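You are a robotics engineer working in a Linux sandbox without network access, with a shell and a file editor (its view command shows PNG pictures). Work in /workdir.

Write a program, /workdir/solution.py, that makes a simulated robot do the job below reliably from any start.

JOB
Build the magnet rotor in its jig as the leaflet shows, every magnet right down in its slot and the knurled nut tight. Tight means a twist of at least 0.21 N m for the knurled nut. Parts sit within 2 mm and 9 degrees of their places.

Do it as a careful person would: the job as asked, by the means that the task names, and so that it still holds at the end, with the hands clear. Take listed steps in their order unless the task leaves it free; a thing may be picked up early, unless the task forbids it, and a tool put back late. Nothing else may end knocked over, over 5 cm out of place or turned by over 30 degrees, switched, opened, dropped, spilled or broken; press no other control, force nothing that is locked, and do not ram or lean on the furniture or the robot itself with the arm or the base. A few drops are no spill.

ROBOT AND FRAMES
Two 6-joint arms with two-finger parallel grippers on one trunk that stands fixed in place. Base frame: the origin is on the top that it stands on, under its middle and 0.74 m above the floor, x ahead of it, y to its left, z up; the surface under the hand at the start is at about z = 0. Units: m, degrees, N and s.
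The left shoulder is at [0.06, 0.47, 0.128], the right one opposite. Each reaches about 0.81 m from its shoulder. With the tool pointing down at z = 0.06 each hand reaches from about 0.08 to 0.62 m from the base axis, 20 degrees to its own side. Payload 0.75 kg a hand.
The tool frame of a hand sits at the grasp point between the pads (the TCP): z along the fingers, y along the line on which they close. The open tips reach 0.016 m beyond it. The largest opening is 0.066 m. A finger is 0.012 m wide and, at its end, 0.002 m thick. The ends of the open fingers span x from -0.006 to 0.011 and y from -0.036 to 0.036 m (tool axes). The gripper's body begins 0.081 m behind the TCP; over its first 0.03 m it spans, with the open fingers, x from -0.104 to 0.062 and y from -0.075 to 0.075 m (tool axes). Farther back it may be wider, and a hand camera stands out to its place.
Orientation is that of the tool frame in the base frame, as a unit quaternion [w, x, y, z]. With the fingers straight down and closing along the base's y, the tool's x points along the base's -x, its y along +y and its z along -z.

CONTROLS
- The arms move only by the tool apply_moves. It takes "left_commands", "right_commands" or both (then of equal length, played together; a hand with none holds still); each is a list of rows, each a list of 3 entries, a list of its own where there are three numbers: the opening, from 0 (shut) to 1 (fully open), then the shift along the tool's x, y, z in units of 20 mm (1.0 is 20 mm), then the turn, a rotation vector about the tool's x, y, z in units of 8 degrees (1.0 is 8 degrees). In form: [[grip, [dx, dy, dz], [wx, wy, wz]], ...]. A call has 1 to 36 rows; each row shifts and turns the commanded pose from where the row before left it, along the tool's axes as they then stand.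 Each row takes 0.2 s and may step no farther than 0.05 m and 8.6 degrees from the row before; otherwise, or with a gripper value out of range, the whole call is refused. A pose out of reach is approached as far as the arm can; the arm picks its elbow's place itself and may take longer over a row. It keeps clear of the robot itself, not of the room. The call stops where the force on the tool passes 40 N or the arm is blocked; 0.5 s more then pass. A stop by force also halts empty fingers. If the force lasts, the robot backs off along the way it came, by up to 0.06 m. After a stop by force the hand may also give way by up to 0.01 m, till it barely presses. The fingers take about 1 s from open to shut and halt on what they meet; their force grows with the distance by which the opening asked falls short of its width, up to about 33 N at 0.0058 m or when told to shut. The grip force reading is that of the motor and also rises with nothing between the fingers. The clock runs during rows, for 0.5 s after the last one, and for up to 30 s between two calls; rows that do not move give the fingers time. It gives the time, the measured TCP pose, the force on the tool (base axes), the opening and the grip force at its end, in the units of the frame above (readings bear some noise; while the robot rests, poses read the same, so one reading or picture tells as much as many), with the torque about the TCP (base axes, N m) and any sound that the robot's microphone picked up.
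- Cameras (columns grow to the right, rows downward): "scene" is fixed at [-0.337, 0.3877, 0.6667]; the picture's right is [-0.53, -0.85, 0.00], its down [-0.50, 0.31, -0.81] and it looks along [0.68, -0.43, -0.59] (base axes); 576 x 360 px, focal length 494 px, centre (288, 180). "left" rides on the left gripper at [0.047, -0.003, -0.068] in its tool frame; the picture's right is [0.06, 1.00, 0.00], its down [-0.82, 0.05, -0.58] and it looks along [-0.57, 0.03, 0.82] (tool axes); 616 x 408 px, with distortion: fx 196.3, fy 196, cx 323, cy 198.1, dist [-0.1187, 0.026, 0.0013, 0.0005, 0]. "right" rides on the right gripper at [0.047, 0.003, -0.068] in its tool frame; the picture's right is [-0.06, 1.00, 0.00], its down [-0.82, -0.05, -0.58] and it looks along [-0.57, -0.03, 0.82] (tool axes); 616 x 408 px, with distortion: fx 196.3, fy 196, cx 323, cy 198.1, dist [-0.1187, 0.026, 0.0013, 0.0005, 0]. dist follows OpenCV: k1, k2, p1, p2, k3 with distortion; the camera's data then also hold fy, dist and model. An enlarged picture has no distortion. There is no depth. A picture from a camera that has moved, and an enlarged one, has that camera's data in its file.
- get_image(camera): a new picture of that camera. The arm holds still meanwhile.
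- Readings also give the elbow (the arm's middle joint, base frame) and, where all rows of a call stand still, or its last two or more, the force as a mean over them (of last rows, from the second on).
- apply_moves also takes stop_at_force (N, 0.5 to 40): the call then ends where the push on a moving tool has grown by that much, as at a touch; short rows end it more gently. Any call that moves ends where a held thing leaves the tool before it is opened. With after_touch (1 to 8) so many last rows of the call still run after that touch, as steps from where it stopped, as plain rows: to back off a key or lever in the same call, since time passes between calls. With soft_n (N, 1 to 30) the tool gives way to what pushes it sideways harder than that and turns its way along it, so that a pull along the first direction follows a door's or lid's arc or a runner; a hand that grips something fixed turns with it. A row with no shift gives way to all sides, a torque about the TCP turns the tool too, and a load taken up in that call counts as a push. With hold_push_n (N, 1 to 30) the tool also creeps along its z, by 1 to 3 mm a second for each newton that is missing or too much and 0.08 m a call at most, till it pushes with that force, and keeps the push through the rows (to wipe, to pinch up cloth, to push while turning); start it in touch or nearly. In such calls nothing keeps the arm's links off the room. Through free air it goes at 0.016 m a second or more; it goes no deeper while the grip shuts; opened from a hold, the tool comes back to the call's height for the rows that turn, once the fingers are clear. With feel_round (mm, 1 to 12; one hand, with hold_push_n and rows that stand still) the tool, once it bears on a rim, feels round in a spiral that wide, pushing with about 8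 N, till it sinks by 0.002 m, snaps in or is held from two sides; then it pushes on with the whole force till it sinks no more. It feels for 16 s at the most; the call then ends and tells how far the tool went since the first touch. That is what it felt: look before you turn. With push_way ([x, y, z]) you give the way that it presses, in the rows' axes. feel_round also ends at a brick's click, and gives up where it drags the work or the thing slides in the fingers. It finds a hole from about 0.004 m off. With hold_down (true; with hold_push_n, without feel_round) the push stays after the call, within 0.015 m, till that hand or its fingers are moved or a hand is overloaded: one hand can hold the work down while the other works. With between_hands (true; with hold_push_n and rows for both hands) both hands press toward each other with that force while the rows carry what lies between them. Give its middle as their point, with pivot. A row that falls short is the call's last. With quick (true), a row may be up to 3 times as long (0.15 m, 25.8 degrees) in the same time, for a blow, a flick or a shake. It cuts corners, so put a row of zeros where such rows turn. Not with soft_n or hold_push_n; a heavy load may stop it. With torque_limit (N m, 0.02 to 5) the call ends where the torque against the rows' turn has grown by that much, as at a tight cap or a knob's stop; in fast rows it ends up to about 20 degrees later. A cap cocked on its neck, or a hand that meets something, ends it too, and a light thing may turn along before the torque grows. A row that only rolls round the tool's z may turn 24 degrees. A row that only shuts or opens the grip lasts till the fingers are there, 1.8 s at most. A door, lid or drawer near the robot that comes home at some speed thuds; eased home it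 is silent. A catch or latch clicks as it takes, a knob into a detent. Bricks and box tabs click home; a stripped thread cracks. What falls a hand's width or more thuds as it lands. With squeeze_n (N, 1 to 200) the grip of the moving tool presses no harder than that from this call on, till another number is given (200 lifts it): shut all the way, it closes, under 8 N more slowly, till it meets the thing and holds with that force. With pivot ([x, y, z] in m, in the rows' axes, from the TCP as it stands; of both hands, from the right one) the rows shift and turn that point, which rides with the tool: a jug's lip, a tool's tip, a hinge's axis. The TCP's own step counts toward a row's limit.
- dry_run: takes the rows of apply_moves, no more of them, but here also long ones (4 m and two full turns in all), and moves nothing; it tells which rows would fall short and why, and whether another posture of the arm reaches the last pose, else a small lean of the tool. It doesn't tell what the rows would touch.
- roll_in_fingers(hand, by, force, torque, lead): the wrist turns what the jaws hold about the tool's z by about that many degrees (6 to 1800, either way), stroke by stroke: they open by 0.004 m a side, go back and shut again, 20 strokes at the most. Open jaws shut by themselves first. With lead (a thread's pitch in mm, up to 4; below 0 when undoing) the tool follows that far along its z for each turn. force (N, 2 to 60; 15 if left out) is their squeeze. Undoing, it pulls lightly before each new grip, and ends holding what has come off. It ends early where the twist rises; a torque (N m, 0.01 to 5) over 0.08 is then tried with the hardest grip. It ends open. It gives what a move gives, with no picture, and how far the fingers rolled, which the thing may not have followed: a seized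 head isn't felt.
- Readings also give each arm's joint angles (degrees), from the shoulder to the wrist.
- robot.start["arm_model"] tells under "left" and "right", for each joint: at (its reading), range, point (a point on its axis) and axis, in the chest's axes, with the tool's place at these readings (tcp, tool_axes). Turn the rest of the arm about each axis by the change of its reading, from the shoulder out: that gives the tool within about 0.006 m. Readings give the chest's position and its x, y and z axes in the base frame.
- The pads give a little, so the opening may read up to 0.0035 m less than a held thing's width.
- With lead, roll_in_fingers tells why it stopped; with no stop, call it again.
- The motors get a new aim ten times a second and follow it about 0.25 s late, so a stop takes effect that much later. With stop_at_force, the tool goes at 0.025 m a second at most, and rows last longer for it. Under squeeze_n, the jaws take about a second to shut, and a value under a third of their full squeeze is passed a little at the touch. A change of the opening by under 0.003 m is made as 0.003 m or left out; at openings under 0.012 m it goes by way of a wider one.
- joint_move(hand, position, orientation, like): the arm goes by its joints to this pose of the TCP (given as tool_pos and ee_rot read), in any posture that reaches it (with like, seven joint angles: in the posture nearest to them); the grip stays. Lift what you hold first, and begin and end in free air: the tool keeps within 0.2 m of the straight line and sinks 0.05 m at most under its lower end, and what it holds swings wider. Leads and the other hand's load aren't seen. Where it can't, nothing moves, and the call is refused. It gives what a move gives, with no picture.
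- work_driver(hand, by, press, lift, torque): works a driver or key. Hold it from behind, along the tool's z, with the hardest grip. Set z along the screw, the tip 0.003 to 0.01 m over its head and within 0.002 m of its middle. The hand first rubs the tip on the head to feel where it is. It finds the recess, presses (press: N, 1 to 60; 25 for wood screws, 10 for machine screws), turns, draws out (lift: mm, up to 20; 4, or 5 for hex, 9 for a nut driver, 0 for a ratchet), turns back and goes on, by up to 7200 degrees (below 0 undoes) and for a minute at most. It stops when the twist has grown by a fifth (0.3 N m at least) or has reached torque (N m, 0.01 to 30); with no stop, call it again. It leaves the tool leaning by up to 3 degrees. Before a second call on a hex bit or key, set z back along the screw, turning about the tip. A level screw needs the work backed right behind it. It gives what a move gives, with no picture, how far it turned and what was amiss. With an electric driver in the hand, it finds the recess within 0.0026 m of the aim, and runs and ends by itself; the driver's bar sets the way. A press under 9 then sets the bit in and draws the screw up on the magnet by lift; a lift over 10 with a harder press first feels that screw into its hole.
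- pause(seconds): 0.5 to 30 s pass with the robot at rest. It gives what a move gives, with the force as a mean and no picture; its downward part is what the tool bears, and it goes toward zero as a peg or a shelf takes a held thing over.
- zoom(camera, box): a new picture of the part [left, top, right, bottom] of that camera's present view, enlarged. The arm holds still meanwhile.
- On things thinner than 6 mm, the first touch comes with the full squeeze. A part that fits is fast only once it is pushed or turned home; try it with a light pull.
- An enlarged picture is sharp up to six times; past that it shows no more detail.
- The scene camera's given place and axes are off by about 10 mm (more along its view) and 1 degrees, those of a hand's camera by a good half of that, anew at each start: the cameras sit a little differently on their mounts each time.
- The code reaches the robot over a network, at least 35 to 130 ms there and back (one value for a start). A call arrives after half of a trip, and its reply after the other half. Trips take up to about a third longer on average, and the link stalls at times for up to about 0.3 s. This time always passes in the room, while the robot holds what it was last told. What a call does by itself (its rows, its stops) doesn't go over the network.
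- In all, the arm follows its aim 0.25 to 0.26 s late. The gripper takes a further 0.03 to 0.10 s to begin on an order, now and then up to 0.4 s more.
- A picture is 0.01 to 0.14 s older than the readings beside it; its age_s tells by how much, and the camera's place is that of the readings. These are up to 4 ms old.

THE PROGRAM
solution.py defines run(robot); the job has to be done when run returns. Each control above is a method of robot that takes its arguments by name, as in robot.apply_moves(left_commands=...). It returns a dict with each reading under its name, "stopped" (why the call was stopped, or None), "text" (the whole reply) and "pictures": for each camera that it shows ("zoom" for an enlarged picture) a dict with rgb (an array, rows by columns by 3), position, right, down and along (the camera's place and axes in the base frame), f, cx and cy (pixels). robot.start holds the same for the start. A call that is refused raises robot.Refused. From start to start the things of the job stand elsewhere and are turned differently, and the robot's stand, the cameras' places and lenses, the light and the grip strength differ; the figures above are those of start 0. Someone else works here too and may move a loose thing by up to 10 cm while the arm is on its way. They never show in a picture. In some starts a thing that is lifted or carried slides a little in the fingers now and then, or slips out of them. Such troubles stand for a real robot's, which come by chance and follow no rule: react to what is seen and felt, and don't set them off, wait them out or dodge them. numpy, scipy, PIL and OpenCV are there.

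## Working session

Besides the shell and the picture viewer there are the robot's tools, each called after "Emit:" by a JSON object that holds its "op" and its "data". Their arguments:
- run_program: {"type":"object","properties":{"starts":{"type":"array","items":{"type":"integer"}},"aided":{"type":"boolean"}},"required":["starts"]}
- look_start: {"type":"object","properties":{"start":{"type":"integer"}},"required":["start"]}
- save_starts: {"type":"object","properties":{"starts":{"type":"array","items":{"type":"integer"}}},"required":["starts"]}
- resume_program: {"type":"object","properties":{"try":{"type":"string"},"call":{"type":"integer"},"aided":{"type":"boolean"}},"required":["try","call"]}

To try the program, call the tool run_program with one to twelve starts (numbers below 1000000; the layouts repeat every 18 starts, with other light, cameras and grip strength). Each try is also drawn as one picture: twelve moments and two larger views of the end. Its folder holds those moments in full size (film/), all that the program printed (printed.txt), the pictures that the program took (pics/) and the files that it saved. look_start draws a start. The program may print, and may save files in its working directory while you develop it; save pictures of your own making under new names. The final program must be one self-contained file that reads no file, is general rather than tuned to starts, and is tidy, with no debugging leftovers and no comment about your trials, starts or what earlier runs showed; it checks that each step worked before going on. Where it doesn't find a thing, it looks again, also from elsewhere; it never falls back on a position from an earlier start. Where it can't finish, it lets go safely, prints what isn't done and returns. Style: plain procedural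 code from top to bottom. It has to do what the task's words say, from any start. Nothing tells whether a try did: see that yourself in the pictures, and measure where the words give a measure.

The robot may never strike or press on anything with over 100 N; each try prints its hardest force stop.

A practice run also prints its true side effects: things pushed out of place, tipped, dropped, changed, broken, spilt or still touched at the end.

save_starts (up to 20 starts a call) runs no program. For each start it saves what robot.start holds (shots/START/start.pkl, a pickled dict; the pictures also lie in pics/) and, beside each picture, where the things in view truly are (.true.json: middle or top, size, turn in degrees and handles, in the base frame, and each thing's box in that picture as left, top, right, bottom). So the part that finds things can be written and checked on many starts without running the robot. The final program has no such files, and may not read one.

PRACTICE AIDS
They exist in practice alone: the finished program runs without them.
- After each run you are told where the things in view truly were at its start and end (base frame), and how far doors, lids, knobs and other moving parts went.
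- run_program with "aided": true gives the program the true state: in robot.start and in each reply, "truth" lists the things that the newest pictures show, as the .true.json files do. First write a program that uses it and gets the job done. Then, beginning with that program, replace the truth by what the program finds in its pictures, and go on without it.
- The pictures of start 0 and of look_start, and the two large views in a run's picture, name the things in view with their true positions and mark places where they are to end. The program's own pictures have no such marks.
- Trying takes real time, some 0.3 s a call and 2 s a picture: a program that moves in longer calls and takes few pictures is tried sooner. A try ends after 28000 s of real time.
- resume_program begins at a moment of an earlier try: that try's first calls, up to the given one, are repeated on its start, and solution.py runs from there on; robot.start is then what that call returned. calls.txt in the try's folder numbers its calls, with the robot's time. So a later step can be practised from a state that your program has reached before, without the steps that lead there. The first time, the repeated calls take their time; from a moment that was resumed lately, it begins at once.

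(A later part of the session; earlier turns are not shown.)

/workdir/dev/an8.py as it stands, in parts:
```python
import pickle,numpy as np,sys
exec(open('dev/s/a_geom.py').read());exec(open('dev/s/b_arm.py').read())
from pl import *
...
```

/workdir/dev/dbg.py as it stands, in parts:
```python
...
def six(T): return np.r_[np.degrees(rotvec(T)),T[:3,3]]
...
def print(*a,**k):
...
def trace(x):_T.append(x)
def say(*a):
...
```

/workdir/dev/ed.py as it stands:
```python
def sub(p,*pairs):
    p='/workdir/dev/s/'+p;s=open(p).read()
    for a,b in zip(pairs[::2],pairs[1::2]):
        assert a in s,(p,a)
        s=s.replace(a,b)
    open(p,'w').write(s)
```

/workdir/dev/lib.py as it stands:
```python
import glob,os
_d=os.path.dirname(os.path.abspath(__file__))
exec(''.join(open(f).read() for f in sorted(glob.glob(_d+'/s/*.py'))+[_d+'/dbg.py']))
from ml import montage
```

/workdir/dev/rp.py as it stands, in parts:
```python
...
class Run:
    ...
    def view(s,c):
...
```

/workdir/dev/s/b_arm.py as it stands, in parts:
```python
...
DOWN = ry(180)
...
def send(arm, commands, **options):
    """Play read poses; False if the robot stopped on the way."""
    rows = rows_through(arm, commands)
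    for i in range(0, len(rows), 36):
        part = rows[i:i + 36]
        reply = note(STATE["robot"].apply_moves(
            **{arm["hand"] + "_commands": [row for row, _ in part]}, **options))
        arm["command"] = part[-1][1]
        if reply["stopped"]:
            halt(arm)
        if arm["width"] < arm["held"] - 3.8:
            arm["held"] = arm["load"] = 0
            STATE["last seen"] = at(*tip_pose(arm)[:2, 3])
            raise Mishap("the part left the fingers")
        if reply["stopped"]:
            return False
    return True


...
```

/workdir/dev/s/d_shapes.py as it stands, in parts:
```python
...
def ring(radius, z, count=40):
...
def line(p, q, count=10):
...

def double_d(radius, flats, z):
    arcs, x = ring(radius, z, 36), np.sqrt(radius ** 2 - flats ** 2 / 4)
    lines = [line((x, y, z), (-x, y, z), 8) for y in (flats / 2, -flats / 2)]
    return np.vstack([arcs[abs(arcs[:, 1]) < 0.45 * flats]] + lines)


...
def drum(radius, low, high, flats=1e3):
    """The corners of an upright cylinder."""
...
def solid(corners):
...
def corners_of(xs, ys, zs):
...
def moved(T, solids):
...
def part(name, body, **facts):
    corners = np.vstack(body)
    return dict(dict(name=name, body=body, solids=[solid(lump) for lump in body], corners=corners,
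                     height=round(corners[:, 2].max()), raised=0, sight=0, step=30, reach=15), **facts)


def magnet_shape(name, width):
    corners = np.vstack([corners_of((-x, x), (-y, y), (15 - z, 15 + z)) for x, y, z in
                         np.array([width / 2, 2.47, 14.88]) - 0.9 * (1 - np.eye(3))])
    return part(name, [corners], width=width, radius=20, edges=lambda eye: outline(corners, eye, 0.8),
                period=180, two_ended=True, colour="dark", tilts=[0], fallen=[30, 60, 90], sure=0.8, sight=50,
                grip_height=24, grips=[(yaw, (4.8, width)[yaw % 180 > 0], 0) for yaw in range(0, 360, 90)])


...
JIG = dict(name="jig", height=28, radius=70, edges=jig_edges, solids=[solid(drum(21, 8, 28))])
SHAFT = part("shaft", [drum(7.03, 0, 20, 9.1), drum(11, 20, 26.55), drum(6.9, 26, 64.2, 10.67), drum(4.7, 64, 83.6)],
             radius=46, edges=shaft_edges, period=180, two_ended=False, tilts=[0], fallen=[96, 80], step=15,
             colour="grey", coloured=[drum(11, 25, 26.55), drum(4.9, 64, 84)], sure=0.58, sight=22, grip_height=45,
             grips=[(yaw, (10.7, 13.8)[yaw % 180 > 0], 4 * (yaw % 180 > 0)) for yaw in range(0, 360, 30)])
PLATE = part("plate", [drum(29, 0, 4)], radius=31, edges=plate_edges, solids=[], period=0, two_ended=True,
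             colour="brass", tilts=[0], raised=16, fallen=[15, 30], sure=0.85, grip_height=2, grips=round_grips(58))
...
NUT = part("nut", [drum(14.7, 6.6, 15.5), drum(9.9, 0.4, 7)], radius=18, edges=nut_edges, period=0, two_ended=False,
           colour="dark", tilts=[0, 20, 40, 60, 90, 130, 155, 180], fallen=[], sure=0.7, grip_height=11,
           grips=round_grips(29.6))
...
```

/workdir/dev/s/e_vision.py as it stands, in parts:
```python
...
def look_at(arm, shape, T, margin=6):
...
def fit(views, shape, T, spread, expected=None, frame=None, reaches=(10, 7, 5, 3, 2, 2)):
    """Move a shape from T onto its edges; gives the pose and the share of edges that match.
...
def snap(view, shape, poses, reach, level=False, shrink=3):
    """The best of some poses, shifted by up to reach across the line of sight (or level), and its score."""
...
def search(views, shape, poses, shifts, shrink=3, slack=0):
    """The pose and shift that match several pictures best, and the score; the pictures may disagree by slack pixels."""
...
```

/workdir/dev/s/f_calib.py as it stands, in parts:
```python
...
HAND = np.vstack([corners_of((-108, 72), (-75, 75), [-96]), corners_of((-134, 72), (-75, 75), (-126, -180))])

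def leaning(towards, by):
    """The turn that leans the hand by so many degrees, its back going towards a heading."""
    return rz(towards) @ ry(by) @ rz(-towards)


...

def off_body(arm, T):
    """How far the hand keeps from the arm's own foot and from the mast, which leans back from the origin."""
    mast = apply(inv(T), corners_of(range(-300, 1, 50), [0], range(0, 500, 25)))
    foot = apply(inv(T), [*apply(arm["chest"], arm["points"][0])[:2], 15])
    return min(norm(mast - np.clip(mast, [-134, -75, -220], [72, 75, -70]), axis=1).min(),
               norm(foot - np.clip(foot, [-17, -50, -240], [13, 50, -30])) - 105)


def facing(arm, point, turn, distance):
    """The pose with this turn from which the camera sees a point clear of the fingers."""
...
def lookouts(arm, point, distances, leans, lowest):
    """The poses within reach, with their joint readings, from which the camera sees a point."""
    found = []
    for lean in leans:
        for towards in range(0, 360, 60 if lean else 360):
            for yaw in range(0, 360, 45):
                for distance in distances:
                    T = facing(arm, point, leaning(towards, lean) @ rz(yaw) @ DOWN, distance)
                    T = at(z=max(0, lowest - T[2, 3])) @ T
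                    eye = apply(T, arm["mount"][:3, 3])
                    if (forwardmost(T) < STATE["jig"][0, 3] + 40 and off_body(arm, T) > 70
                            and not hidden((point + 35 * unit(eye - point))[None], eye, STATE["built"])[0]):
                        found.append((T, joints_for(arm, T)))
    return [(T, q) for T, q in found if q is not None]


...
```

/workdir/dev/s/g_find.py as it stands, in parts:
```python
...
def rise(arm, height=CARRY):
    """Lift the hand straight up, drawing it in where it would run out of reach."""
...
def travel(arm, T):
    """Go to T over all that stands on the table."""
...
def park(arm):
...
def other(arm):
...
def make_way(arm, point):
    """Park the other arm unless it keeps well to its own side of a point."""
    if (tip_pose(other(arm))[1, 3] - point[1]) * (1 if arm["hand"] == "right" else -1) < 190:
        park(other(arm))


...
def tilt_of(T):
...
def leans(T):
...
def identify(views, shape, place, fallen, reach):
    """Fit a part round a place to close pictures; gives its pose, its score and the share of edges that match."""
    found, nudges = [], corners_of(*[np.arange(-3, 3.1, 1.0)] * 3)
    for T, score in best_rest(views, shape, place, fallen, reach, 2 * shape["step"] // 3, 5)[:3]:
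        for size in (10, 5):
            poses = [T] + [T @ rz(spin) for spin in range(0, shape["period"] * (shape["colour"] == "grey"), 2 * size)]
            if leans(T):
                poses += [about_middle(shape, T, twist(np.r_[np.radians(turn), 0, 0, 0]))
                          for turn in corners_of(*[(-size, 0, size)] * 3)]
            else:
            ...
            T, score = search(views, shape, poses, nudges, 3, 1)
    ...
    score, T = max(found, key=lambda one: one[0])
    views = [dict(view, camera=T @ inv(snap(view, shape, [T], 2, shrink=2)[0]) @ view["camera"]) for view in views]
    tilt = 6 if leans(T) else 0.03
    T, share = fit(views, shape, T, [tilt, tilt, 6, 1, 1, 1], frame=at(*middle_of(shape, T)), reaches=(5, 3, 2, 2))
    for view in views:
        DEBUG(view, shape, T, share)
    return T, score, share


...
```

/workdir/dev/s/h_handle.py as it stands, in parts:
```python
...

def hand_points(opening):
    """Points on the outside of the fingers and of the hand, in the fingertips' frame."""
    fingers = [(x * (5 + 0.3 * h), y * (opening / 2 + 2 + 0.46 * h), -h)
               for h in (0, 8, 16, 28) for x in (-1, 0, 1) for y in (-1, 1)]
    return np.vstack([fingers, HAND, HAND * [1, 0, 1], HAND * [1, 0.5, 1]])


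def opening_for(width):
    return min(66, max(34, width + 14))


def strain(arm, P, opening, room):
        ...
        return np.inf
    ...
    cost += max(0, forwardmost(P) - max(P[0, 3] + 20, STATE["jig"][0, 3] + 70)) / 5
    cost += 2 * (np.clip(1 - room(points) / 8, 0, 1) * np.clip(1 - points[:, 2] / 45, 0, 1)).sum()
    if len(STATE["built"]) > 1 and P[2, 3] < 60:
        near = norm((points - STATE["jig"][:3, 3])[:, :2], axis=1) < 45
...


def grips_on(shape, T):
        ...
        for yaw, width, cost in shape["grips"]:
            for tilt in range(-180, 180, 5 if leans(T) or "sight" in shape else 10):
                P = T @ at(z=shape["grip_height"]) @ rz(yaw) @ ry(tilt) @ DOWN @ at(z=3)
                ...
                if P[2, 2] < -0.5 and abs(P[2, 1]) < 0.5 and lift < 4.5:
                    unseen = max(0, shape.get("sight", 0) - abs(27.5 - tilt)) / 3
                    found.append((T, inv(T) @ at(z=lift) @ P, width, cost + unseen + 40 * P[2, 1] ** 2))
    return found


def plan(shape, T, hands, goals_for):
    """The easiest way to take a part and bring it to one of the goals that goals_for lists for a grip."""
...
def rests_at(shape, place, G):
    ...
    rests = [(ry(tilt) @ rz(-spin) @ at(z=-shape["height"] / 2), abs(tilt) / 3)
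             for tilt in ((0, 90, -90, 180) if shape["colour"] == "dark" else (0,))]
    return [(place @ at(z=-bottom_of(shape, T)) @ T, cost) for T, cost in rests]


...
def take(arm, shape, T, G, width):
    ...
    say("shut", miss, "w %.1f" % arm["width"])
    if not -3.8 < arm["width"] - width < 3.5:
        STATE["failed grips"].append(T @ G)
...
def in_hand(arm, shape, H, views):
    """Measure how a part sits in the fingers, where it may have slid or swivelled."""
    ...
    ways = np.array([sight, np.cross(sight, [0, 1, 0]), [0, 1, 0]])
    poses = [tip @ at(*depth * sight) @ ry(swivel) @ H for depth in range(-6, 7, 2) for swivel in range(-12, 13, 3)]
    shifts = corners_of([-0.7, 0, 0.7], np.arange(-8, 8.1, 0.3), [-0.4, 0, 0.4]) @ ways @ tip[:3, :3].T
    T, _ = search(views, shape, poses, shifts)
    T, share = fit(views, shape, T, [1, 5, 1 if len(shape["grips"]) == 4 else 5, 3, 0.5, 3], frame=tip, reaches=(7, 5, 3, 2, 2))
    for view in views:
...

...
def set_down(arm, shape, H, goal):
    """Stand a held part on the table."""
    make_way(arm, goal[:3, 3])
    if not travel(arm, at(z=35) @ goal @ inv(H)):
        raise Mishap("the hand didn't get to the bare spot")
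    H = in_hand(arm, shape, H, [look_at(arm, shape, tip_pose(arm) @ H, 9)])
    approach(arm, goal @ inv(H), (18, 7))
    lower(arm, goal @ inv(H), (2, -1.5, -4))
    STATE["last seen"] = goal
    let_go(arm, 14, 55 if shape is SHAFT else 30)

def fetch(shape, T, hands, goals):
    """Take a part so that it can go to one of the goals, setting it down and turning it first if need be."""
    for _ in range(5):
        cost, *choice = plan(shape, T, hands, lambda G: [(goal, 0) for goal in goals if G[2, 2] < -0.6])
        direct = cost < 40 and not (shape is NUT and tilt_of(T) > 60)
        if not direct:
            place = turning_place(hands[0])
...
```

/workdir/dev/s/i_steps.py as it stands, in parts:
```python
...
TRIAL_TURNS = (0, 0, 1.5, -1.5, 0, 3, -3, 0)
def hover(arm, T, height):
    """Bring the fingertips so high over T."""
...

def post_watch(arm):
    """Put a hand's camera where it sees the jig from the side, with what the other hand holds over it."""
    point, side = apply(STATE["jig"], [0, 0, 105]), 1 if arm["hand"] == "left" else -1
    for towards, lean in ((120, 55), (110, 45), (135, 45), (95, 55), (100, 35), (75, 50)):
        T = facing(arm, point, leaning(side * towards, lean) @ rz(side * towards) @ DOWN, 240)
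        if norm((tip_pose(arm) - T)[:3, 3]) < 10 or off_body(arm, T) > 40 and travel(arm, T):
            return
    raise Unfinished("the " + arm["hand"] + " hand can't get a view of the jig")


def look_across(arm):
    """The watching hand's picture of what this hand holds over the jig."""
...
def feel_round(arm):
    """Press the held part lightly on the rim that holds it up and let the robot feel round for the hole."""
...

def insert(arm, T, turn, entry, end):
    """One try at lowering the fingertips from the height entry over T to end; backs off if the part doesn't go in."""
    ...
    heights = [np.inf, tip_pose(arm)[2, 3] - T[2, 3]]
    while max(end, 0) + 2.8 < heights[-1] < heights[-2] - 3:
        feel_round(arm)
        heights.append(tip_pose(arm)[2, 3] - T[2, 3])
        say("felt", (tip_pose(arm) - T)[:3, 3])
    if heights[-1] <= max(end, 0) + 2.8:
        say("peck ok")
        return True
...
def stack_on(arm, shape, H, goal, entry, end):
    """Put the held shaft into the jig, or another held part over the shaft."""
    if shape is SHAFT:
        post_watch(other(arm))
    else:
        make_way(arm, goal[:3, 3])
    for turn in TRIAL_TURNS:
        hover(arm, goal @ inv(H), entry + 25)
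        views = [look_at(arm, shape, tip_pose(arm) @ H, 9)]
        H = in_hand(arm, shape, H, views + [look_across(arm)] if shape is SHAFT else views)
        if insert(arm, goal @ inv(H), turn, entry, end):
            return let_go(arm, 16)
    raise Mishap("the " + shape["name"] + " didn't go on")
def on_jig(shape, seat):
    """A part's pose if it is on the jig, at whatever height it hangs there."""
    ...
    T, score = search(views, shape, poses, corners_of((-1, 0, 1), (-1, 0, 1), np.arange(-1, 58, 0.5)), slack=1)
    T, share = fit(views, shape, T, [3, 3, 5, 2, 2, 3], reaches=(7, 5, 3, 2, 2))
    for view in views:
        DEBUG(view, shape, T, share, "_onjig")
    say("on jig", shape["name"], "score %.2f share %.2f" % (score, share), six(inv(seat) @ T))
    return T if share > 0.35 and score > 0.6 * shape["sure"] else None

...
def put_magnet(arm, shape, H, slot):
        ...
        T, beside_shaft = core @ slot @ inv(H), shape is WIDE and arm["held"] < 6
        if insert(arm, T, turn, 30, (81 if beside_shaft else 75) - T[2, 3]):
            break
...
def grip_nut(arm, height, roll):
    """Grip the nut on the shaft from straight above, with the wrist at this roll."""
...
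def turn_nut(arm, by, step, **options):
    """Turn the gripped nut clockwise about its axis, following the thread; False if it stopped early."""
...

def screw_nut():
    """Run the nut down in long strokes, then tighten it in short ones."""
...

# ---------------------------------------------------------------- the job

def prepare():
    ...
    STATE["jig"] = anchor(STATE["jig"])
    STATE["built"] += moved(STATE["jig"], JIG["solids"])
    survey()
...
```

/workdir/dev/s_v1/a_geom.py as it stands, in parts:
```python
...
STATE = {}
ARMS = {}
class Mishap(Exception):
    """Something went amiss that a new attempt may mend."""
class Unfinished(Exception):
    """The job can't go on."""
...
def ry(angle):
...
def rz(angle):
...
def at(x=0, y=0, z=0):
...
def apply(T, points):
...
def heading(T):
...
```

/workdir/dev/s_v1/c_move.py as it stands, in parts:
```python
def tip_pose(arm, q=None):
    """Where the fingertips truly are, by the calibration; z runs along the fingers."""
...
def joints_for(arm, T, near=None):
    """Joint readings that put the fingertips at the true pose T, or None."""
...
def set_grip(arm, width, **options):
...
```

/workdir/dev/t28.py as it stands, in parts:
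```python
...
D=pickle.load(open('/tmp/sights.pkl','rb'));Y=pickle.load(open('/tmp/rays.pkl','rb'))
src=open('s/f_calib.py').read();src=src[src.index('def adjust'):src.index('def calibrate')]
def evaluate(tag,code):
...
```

```bash
cd /workdir/dev
cp -r s s_v2
python - <<'E'
from ed import sub
sub('b_arm.py','if arm["width"] < arm["held"] - 3.8:','if arm["width"] < 0.6 * arm["held"] - 1:')
# shapes
sub('d_shapes.py','''def double_d(radius, flats, z):
    arcs, x = ring(radius, z, 36), np.sqrt(radius ** 2 - flats ** 2 / 4)
    lines = [line((x, y, z), (-x, y, z), 8) for y in (flats / 2, -flats / 2)]''','''def double_d(radius, flats, z, count=36):
    arcs, x = ring(radius, z, count), np.sqrt(radius ** 2 - flats ** 2 / 4)
    lines = [line((x, y, z), (-x, y, z), 2 * count // 9) for y in (flats / 2, -flats / 2)]''',
'raised=0, sight=0, step=30, reach=15), **facts)','raised=0, most_tilt=90, leeway=3.5, step=30, reach=15),\n                **facts)',
'sure=0.8, sight=50,','sure=0.8, most_tilt=-22.5,',
'fallen=[96, 80], step=15,','fallen=[96, 80, 64], step=15,',
'sure=0.58, sight=22, grip_height=45,\n             grips=[(yaw, (10.7, 13.8)[yaw % 180 > 0], 4 * (yaw % 180 > 0)) for yaw in range(0, 360, 30)])',
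'''sure=0.58, most_tilt=5, leeway=0.3,
             grip_height=38, grips=[(yaw, (10.7, 13.8)[yaw % 180 > 0], 4 * (yaw % 180 > 0)) for yaw in range(0, 360, 30)])
SHOULDER = dict(height=140, edges=lambda eye: double_d(6.9, 10.67, 64.2, 72), solids=SHAFT["solids"][2:],
                colour="grey", body=[drum(6.9, 64, 65, 10.67), drum(4.9, 64, 84)])''')
sub('f_calib.py','''def off_body(arm, T):
    """How far the hand keeps from the arm's own foot and from the mast, which leans back from the origin."""
    mast = apply(inv(T), corners_of(range(-300, 1, 50), [0], range(0, 500, 25)))
    foot = apply(inv(T), [*apply(arm["chest"], arm["points"][0])[:2], 15])
    return min(norm(mast - np.clip(mast, [-134, -75, -220], [72, 75, -70]), axis=1).min(),
               norm(foot - np.clip(foot, [-17, -50, -240], [13, 50, -30])) - 105)
''','''def gap(T, points):
    """How far some points keep from the body of a hand whose fingertips are at T."""
    points = apply(inv(T), points)
    return norm(points - np.clip(points, [-134, -75, -220], [72, 75, -70]), axis=1).min()


def off_body(arm, T):
    """How far the hand keeps from the arm's own foot and from the mast, which leans back from the origin."""
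    foot = apply(inv(T), [*apply(arm["chest"], arm["points"][0])[:2], 15])
    return min(gap(T, corners_of(range(-300, 1, 50), [0], range(0, 500, 25))),
               norm(foot - np.clip(foot, [-17, -50, -240], [13, 50, -30])) - 105)
''','''def leaning(''','''def hand_points(opening):
    """Points on the outside of the fingers (24 of them) and of the hand, in the fingertips' frame."""
    fingers = [(x * (5 + 0.3 * h), y * (opening / 2 + 2 + 0.46 * h), -h)
               for h in (0, 8, 16, 28) for x in (-1, 0, 1) for y in (-1, 1)]
    return np.vstack([fingers, HAND, HAND * [1, 0, 1], HAND * [1, 0.5, 1]])


def leaning(''')
sub('g_find.py','''    if (tip_pose(other(arm))[1, 3] - point[1]) * (1 if arm["hand"] == "right" else -1) < 190:
''','''    aside = apply(tip_pose(other(arm)), hand_points(66))[:, 1] - point[1]
    if (aside * (1 if arm["hand"] == "right" else -1)).min() < 190:
''','''    views = [dict(view, camera=T @ inv(snap(view, shape, [T], 2, shrink=2)[0]) @ view["camera"]) for view in views]
''','''    views = [dict(view, camera=T @ inv(snap(view, shape, [T], 2, shrink=2)[0]) @ view["camera"]) for view in views]
    if shape is SHAFT and not leans(T):
        T = max((T @ rz(spin) for spin in range(0, 180, 5)),
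                key=lambda P: sum(snap(view, SHOULDER, [P], 1.5, shrink=1)[1] for view in views))
''')
s=open('s/h_handle.py').read();a=s.index('def hand_points');b=s.index('def opening_for');open('s/h_handle.py','w').write(s[:a]+s[b:])
sub('h_handle.py','''    cost += 2 * (np.clip(1 - room(points) / 8, 0, 1) * np.clip(1 - points[:, 2] / 45, 0, 1)).sum()
    if len(STATE["built"]) > 1 and P[2, 3] < 60:''','''    cost += 2 * (np.clip(1 - room(points) / 8, 0, 1) * np.clip(1 - points[:, 2] / 45, 0, 1))[:24].sum()
    cost += 12 * (np.clip(1 - room(points) / 15, 0, 1) * np.clip((45 - points[:, 2]) / 15, 0, 1))[24:].sum()
    if len(STATE["built"]) > 2 and P[2, 3] < 60:''',
'''range(-180, 180, 5 if leans(T) or "sight" in shape else 10):''','range(-180, 180, 5):',
'''                    unseen = max(0, shape.get("sight", 0) - abs(27.5 - tilt)) / 3
                    found.append((T, inv(T) @ at(z=lift) @ P, width, cost + unseen + 40 * P[2, 1] ** 2))''',
'''                    found.append((T, inv(T) @ at(z=lift) @ P, width, cost + 40 * P[2, 1] ** 2))''',
'''             for tilt in ((0, 90, -90, 180) if shape["colour"] == "dark" else (0,))]''','''             for tilt in ((0,) if shape is PLATE else (0, 90, -90, 180) if shape is NUT else (0, 90, -90))]''',
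'if not -3.8 < arm["width"] - width < 3.5:','if not max(width / 2, width - 4.6) < arm["width"] < width + shape["leeway"]:',
'''    poses = [tip @ at(*depth * sight) @ ry(swivel) @ H for depth in range(-6, 7, 2) for swivel in range(-12, 13, 3)]
    shifts = corners_of([-0.7, 0, 0.7], np.arange(-8, 8.1, 0.3), [-0.4, 0, 0.4]) @ ways @ tip[:3, :3].T
    T, _ = search(views, shape, poses, shifts)
''','''    found = []
    for depth, swivel, across, doubt in ((2, 3, 3, 0), (6, 12, 8, 0.05)):
        poses = [tip @ at(*by * sight) @ ry(angle) @ H
                 for by in range(-depth, depth + 1, 2) for angle in range(-swivel, swivel + 1, 3)]
        shifts = corners_of([-0.7, 0, 0.7], np.arange(-across, across, 0.3), [-0.4, 0, 0.4]) @ ways @ tip[:3, :3].T
        T, score = search(views, shape, poses, shifts)
        found.append((score - doubt, T))
    trace("%.2f/%.2f" % (found[0][0], found[1][0]))
    T = max(found, key=lambda one: one[0])[1]
''',
'''def fetch(shape, T, hands, goals):''','''def goals_in_grip(shape, G, goals):
    """The goals on the jig with a cost for a grip that the camera sees end on; none if the grip doesn't serve."""
    if G[2, 2] > -0.6 or shape is SHAFT and abs(G[1, 1]) < 0.99:
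        return []
    return [(goal, max(0, np.degrees(np.arctan2(G[2, 0], -G[2, 2])) - shape["most_tilt"]) / 3) for goal in goals]


def fetch(shape, T, hands, goals):''',
'''        cost, *choice = plan(shape, T, hands, lambda G: [(goal, 0) for goal in goals if G[2, 2] < -0.6])
        direct = cost < 40 and not (shape is NUT and tilt_of(T) > 60)
''','''        cost, *choice = plan(shape, T, hands, lambda G: goals_in_grip(shape, G, goals))
        direct = cost < 40 and (shape["two_ended"] or tilt_of(T) < 60)
''')
sub('i_steps.py','''def post_watch(arm):
    """Put a hand's camera where it sees the jig from the side, with what the other hand holds over it."""
    point, side = apply(STATE["jig"], [0, 0, 105]), 1 if arm["hand"] == "left" else -1
    for towards, lean in ((120, 55), (110, 45), (135, 45), (95, 55), (100, 35), (75, 50)):
        T = facing(arm, point, leaning(side * towards, lean) @ rz(side * towards) @ DOWN, 240)
        if norm((tip_pose(arm) - T)[:3, 3]) < 10 or off_body(arm, T) > 40 and travel(arm, T):
            return
    raise Unfinished("the " + arm["hand"] + " hand can't get a view of the jig")
''','''def watch_post(arm, P):
    """A pose from which a hand's camera sees the jig from the side, clear of the other hand on its way down to P."""
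    point, side = apply(STATE["jig"], [0, 0, 105]), 1 if arm["hand"] == "left" else -1
    posts = [facing(arm, point, leaning(side * towards, lean) @ rz(side * towards) @ DOWN, distance)
             for distance in (240, 290)
             for towards, lean in ((120, 55), (110, 45), (135, 45), (95, 55), (100, 35), (75, 50))]
    for T in sorted(posts, key=lambda T: norm((tip_pose(arm) - T)[:3, 3]) > 10):
        clear = min(min(gap(T, apply(over, hand_points(34))), gap(over, apply(T, hand_points(66))))
                    for over in (P, at(z=45) @ P, at(z=90) @ P))
        if clear > 15 and off_body(arm, T) > 40 and joints_for(arm, T) is not None:
            return T
    raise Mishap("the " + arm["hand"] + " hand can't get a view of the jig")


def hover_watched(arm, T, height):
    """Hover over T with the other hand looking on."""
    post = watch_post(other(arm), T)
    if norm((tip_pose(other(arm)) - post)[:3, 3]) > 10:
        say("post", six(post))
        make_way(arm, T[:3, 3])
        hover(arm, T, height)
        travel(other(arm), post)
    hover(arm, T, height)
''','''def insert(arm, T, turn, entry, end):''','''def insert(arm, T, turn, entry, end, feels):''',
'''    while max(end, 0) + 2.8 < heights[-1] < heights[-2] - 3:
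        feel_round(arm)
        heights.append(tip_pose(arm)[2, 3] - T[2, 3])
        say("felt", (tip_pose(arm) - T)[:3, 3])
    if heights[-1] <= max(end, 0) + 2.8:
''','''    for _ in range(feels):
        if max(end, 0) + 2.8 < heights[-1] < heights[-2] - 3 and norm((tip_pose(arm) - T)[:2, 3]) < 4:
            feel_round(arm)
            heights.append(tip_pose(arm)[2, 3] - T[2, 3])
            say("felt", (tip_pose(arm) - T)[:3, 3])
    if heights[-1] <= max(end, 0) + 2.8 and norm((tip_pose(arm) - T)[:2, 3]) < 3:
''','''    if shape is SHAFT:
        post_watch(other(arm))
    else:
        make_way(arm, goal[:3, 3])
    for turn in TRIAL_TURNS:
        hover(arm, goal @ inv(H), entry + 25)
        views = [look_at(arm, shape, tip_pose(arm) @ H, 9)]
        H = in_hand(arm, shape, H, views + [look_across(arm)] if shape is SHAFT else views)
        if insert(arm, goal @ inv(H), turn, entry, end):
''','''    make_way(arm, goal[:3, 3])
    for turn in TRIAL_TURNS:
        (hover_watched if shape is SHAFT else hover)(arm, goal @ inv(H), entry + 25)
        views = [look_at(arm, shape, tip_pose(arm) @ H, 9)]
        H = in_hand(arm, shape, H, views + [look_across(arm)] if shape is SHAFT else views)
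        if insert(arm, goal @ inv(H), turn, entry, end, 0 if shape is SHAFT else 3):
''','''    T, share = fit(views, shape, T, [3, 3, 5, 2, 2, 3], reaches=(7, 5, 3, 2, 2))
''','''    trace("z %.1f" % (T - seat)[2, 3])
    T, share = fit(views, shape, T, [3, 3, 5, 2, 2, 1], reaches=(5, 3, 2, 2))
''','return T if share > 0.35 and score > 0.6 * shape["sure"] else None','return T if score > 0.6 * shape["sure"] else None',
'''    post_watch(other(arm))
    for turn in TRIAL_TURNS:
        hover(arm, STATE["core"] @ slot @ inv(H), 85)
''','''    for turn in TRIAL_TURNS:
        hover_watched(arm, STATE["core"] @ slot @ inv(H), 85)
''','(81 if beside_shaft else 75) - T[2, 3]):','(81 if beside_shaft else 75) - T[2, 3], 3):',
'STATE["built"] += moved(STATE["jig"], JIG["solids"])','STATE["built"] += moved(STATE["jig"], JIG["solids"] + [solid(corners_of((-57, 57), (-42, 42), (-9, 8)))])')
s=open('s/i_steps.py').read();a=s.index('def screw_nut');b=s.index('# ---------------------------------------------------------------- the job')
s=s[:a]+'''def bear_on_nut(arm):
    """Turn slowly on against the nut's resistance, in which the fingers slip; gives the twist that they bear."""
    twists = []
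    while len(twists) < 6 and (not twists or arm["width"] > 27.7):
        turn_nut(arm, 12, 1.5)
        twists.append(STATE["reply"]["left_moment"][2])
    say("twists", twists, arm["width"])
    return np.median(twists)


def screw_nut():
    """Run the nut down in long strokes, then draw it tight in slow ones."""
    arm, height, twists = ARMS["left"], 83, []
    park(other(arm))
    set_grip(arm, 42)
    for _ in range(22):
        grip_nut(arm, height, 2.6)
        first = arm["q"][5]
        free = not twists and turn_nut(arm, 230, 8, torque_limit=0.13) and STATE["reply"]["left_moment"][2] < 0.13
        height = max(73.5, height - np.degrees(first - arm["q"][5]) / 240)
        say("turned %.0f height %.1f" % (np.degrees(first - arm["q"][5]), height), free, STATE["reply"]["left_moment"])
        if not free:
            twists.append(bear_on_nut(arm))
            twists = twists if twists[-1] > 0.125 else []
        set_grip(arm, 42)
        if len(twists) == 5 or sum(twist > 0.27 for twist in twists) == 2:
            break
    rise(arm)
    T = on_jig(NUT, STATE["jig"] @ at(z=73.5))
    if len(twists) < 2 or T is None or T[2, 3] > 76:
        raise Unfinished("the nut isn't down and tight")


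'''+s[b:]
open('s/i_steps.py','w').write(s)
E
./rs.sh; cat > t30.py <<'E'
from rp import *
import rp
rp.say=lambda *a:None
import lib;lib.say=rp.say
for name in ('043_start216','043_start217','043_start218','043_start222','043_start228','043_start231'):
    r=Run(name);S=STATE;S['failed grips']=[];S['taken']=[]
    import re
    m=re.search(r'\[(\d+) \d+s\] confirm shaft \[(.*)\] tilt 0',open(r.d+'out.txt').read());p=np.array(re.findall(r'-?[\d.]+',m[2]),float)
    cs=[k for k in sorted(r.pic) if k<=int(m[1])][-2:];vs=[r.view(k) for k in cs]
    t=time.time();T,sc,sh=identify(vs,SHAFT,p,False,10);T=at(z=-T[2,3])@T
    seat=S['jig']@at(z=8);goals=[seat,seat@rz(180)]
    cost,*ch=plan(SHAFT,T,['left','right'],lambda G:goals_in_grip(SHAFT,G,goals))
    print(name,'yaw %.0f'%heading(T),'%.1f'%cost,'%.0fs'%(time.time()-t),*([ch[0]['hand'],six(T@ch[2]@DOWN),six(ch[4]@ch[2]@DOWN)] if ch else []))
    if ch:print('   post',six(watch_post(other(ch[0]),ch[4]@ch[2])))
    core=S['jig']@at(z=39.5);o=[]
    A=ARMS['left'];point=apply(S['jig'],[0,0,105]);W=facing(A,point,leaning(120,55)@rz(120)@DOWN,240)
    for yaw in (0,90,180,270):
        P=core@at(z=24)@rz(yaw)@ry(-22.5)@DOWN@at(z=3)
        o.append(min(min(gap(W, apply(over, hand_points(34))), gap(over, apply(W, hand_points(66)))) for over in (P, at(z=45) @ P, at(z=90) @ P)))
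    print('   gaps',np.array(o))
E
python t30.py
```

```text
043_start216 yaw 78 1.0 2s left [-13.31 -10.83 -101.04 215.84 -80.71  35.10] [-11.69 -11.82 -88.81 282.65  48.91  43.10]
   post [-121.03 -69.88 -63.01 204.37 -82.26 230.16]
   gaps [  0.00   8.11  13.69   8.59]
043_start217 yaw 50 1.9 2s left [ 10.82 -23.41  48.82 301.86  42.16  35.28] [-19.40 -19.73 -87.49 231.97  50.73  43.28]
   post [-121.03 -69.88 -63.01 169.64 -52.93 192.16]
   gaps [  0.00   6.46  17.05   7.38]
043_start218 yaw -161 6.2 1s left [  0.02  -0.04  18.73 225.62 438.19  35.00] [ -0.00  -0.00 -90.01 234.44  99.72  43.00]
   post [-121.03 -69.88 -63.01 148.33 -40.26 242.46]
   gaps [  0.00   2.67  20.99   5.98]
043_start222 yaw 160 1.3 1s left [ -6.99   1.23 159.78 364.91  21.45  35.01] [  3.91   3.93 -89.65 290.91  53.13  43.01]Traceback (most recent call last):
  File "/workdir/dev/t30.py", line 14, in <module>
    if ch:print('   post',six(watch_post(other(ch[0]),ch[4]@ch[2])))
                              ~~~~~~~~~~^^^^^^^^^^^^^^^^^^^^^^^^^^
  File "<string>", line 1367, in watch_post
lib.Mishap: the right hand can't get a view of the jig
```

```bash
cd /workdir/dev; cat > t31.py <<'E'
from rp import *
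for name in ('043_start216','043_start217','043_start218','043_start231'):
    r=Run(name);S=STATE;print(name,S['jig'][:2,3])
    core=S['jig']@at(z=39.5);point=apply(S['jig'],[0,0,105])
    for hand,side in(('left',1),('right',-1)):
      A=ARMS[hand];o=[]
      for dist in(240,280,320):
        for towards in(60,80,100,120,140):
          for lean in(45,55,65):
            W=facing(A,point,leaning(side*towards,lean)@rz(side*towards)@DOWN,dist)
            if off_body(A,W)<40 or joints_for(A,W) is None:continue
            g=[]
            for yaw in (0,90,180,270):
                P=core@at(z=24)@rz(yaw)@ry(-22.5)@DOWN@at(z=3)
                g.append(min(min(gap(W, apply(over, hand_points(34))), gap(over, apply(W, hand_points(66)))) for over in (P, at(z=45) @ P, at(z=90) @ P)))
            if min(g)>10:o.append('%d,%d,%d:%d'%(dist,towards,lean,min(g)))
      print(' ',hand,*o)
E
python t31.py; ls ../runs/043_start217/film
```

```text
043_start216 [282.64  49.69]
  left 280,60,65:21 280,80,65:17 280,100,65:18 280,140,65:11 320,60,55:23 320,60,65:38 320,80,55:20 320,80,65:37 320,100,55:21 320,100,65:38 320,120,55:23 320,120,65:38 320,140,55:15 320,140,65:34
  right 280,60,65:23 280,80,65:18 280,100,65:17 280,120,65:20 280,140,65:13 320,60,55:25 320,60,65:40 320,80,55:22 320,80,65:39 320,100,55:20 320,100,65:37 320,120,55:22 320,120,65:37 320,140,55:16 320,140,65:33
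043_start217 [231.95  51.99]
  left 280,60,65:23 280,80,65:17 280,100,65:17 280,120,65:19 280,140,65:13 320,60,55:25 320,60,65:40 320,80,55:20 320,80,65:37 320,100,55:20 320,100,65:38 320,120,55:21 320,120,65:36 320,140,55:16 320,140,65:34
  right 280,60,65:26 280,80,65:22 280,100,65:20 280,120,65:23 320,60,55:26 320,60,65:43 320,80,55:24 320,80,65:43 320,100,55:22 320,100,65:40 320,120,55:23 320,120,65:40 320,140,65:37
043_start218 [234.44  99.72]
  left 280,60,65:26 280,80,65:19 280,140,65:17 320,60,55:26 320,60,65:43 320,80,55:21 320,80,65:40 320,100,55:18 320,100,65:37 320,120,55:18 320,140,55:17 320,140,65:35
  right 240,60,65:13 280,60,65:30 280,80,65:26 280,100,65:25 280,120,65:26 320,60,45:11 320,60,55:30 320,60,65:50 320,80,55:27 320,80,65:49 320,100,55:26 320,100,65:48 320,120,55:26 320,120,65:45
043_start231 [186.69 100.41]
  left 240,60,65:12 280,60,65:29 280,80,65:24 280,140,65:19 320,60,55:27 320,60,65:45 320,80,55:24 320,80,65:45 320,100,55:24 320,120,55:25 320,120,65:43 320,140,55:20 320,140,65:40
  right 280,60,65:25 280,80,65:22 280,120,65:26 320,60,55:22 320,60,65:42 320,80,55:19 320,80,65:42 320,100,55:19 320,120,65:42
00_0s.png
01_45s.png
02_89s.png
03_156s.png
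04_234s.png
05_334s.png
06_481s.png
07_659s.png
08_857s.png
09_1064s.png
10_1246s.png
11_1421s.png
```

```bash
cd /workdir/dev; python - <<'E'
from ed import sub
s=open('s/i_steps.py').read();a=s.index('def watch_post');b=s.index('def hover_watched')
s=s[:a]+'''def watch_post(arm, P):
    """A pose from which a hand's camera sees the jig from the side, clear of the other hand on its way down to P."""
    point, side, posts = apply(STATE["jig"], [0, 0, 105]), 1 if arm["hand"] == "left" else -1, []
    for distance, lean in ((300, 65), (320, 55), (360, 60)):
        for towards in side * np.array([115, 100, 130, 80, 145, 60]):
            T = facing(arm, point, leaning(towards, lean) @ rz(towards) @ DOWN, distance)
            clear = min(min(gap(T, apply(over, hand_points(34))), gap(over, apply(T, hand_points(66))))
                        for over in (P, at(z=45) @ P, at(z=90) @ P))
            if clear > 12 and off_body(arm, T) > 50 and joints_for(arm, T) is not None:
                posts.append((min(clear, 25) + 25 * (norm((tip_pose(arm) - T)[:3, 3]) < 10), T))
    if not posts:
        raise Mishap("the " + arm["hand"] + " hand can't get a view of the jig")
    return max(posts, key=lambda post: post[0])[1]


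'''+s[b:]
open('s/i_steps.py','w').write(s)
E
python t30.py | grep -v gaps
```

```text
043_start216 yaw 78 1.0 2s left [-13.31 -10.83 -101.04 215.84 -80.71  35.10] [-11.69 -11.82 -88.81 282.65  48.91  43.10]
   post [-96.10 -80.64 -61.22 249.46 -128.12 207.54]
043_start217 yaw 50 1.9 2s left [ 10.82 -23.41  48.82 301.86  42.16  35.28] [-19.40 -19.73 -87.49 231.97  50.73  43.28]
   post [-108.80 -69.31 -69.31 152.97 -113.82 205.18]
043_start218 yaw -161 6.2 2s left [  0.02  -0.04  18.73 225.62 438.19  35.00] [ -0.00  -0.00 -90.01 234.44  99.72  43.00]
   post [-108.80 -69.31 -69.31 148.42 -73.90 217.77]
043_start222 yaw 160 1.3 2s left [ -6.99   1.23 159.78 364.91  21.45  35.01] [  3.91   3.93 -89.65 290.91  53.13  43.01]
   post [-59.33 -102.77 -37.80 384.42 -107.00 216.91]
043_start228 yaw 67 inf 1s
043_start231 yaw -52 inf 2s
```

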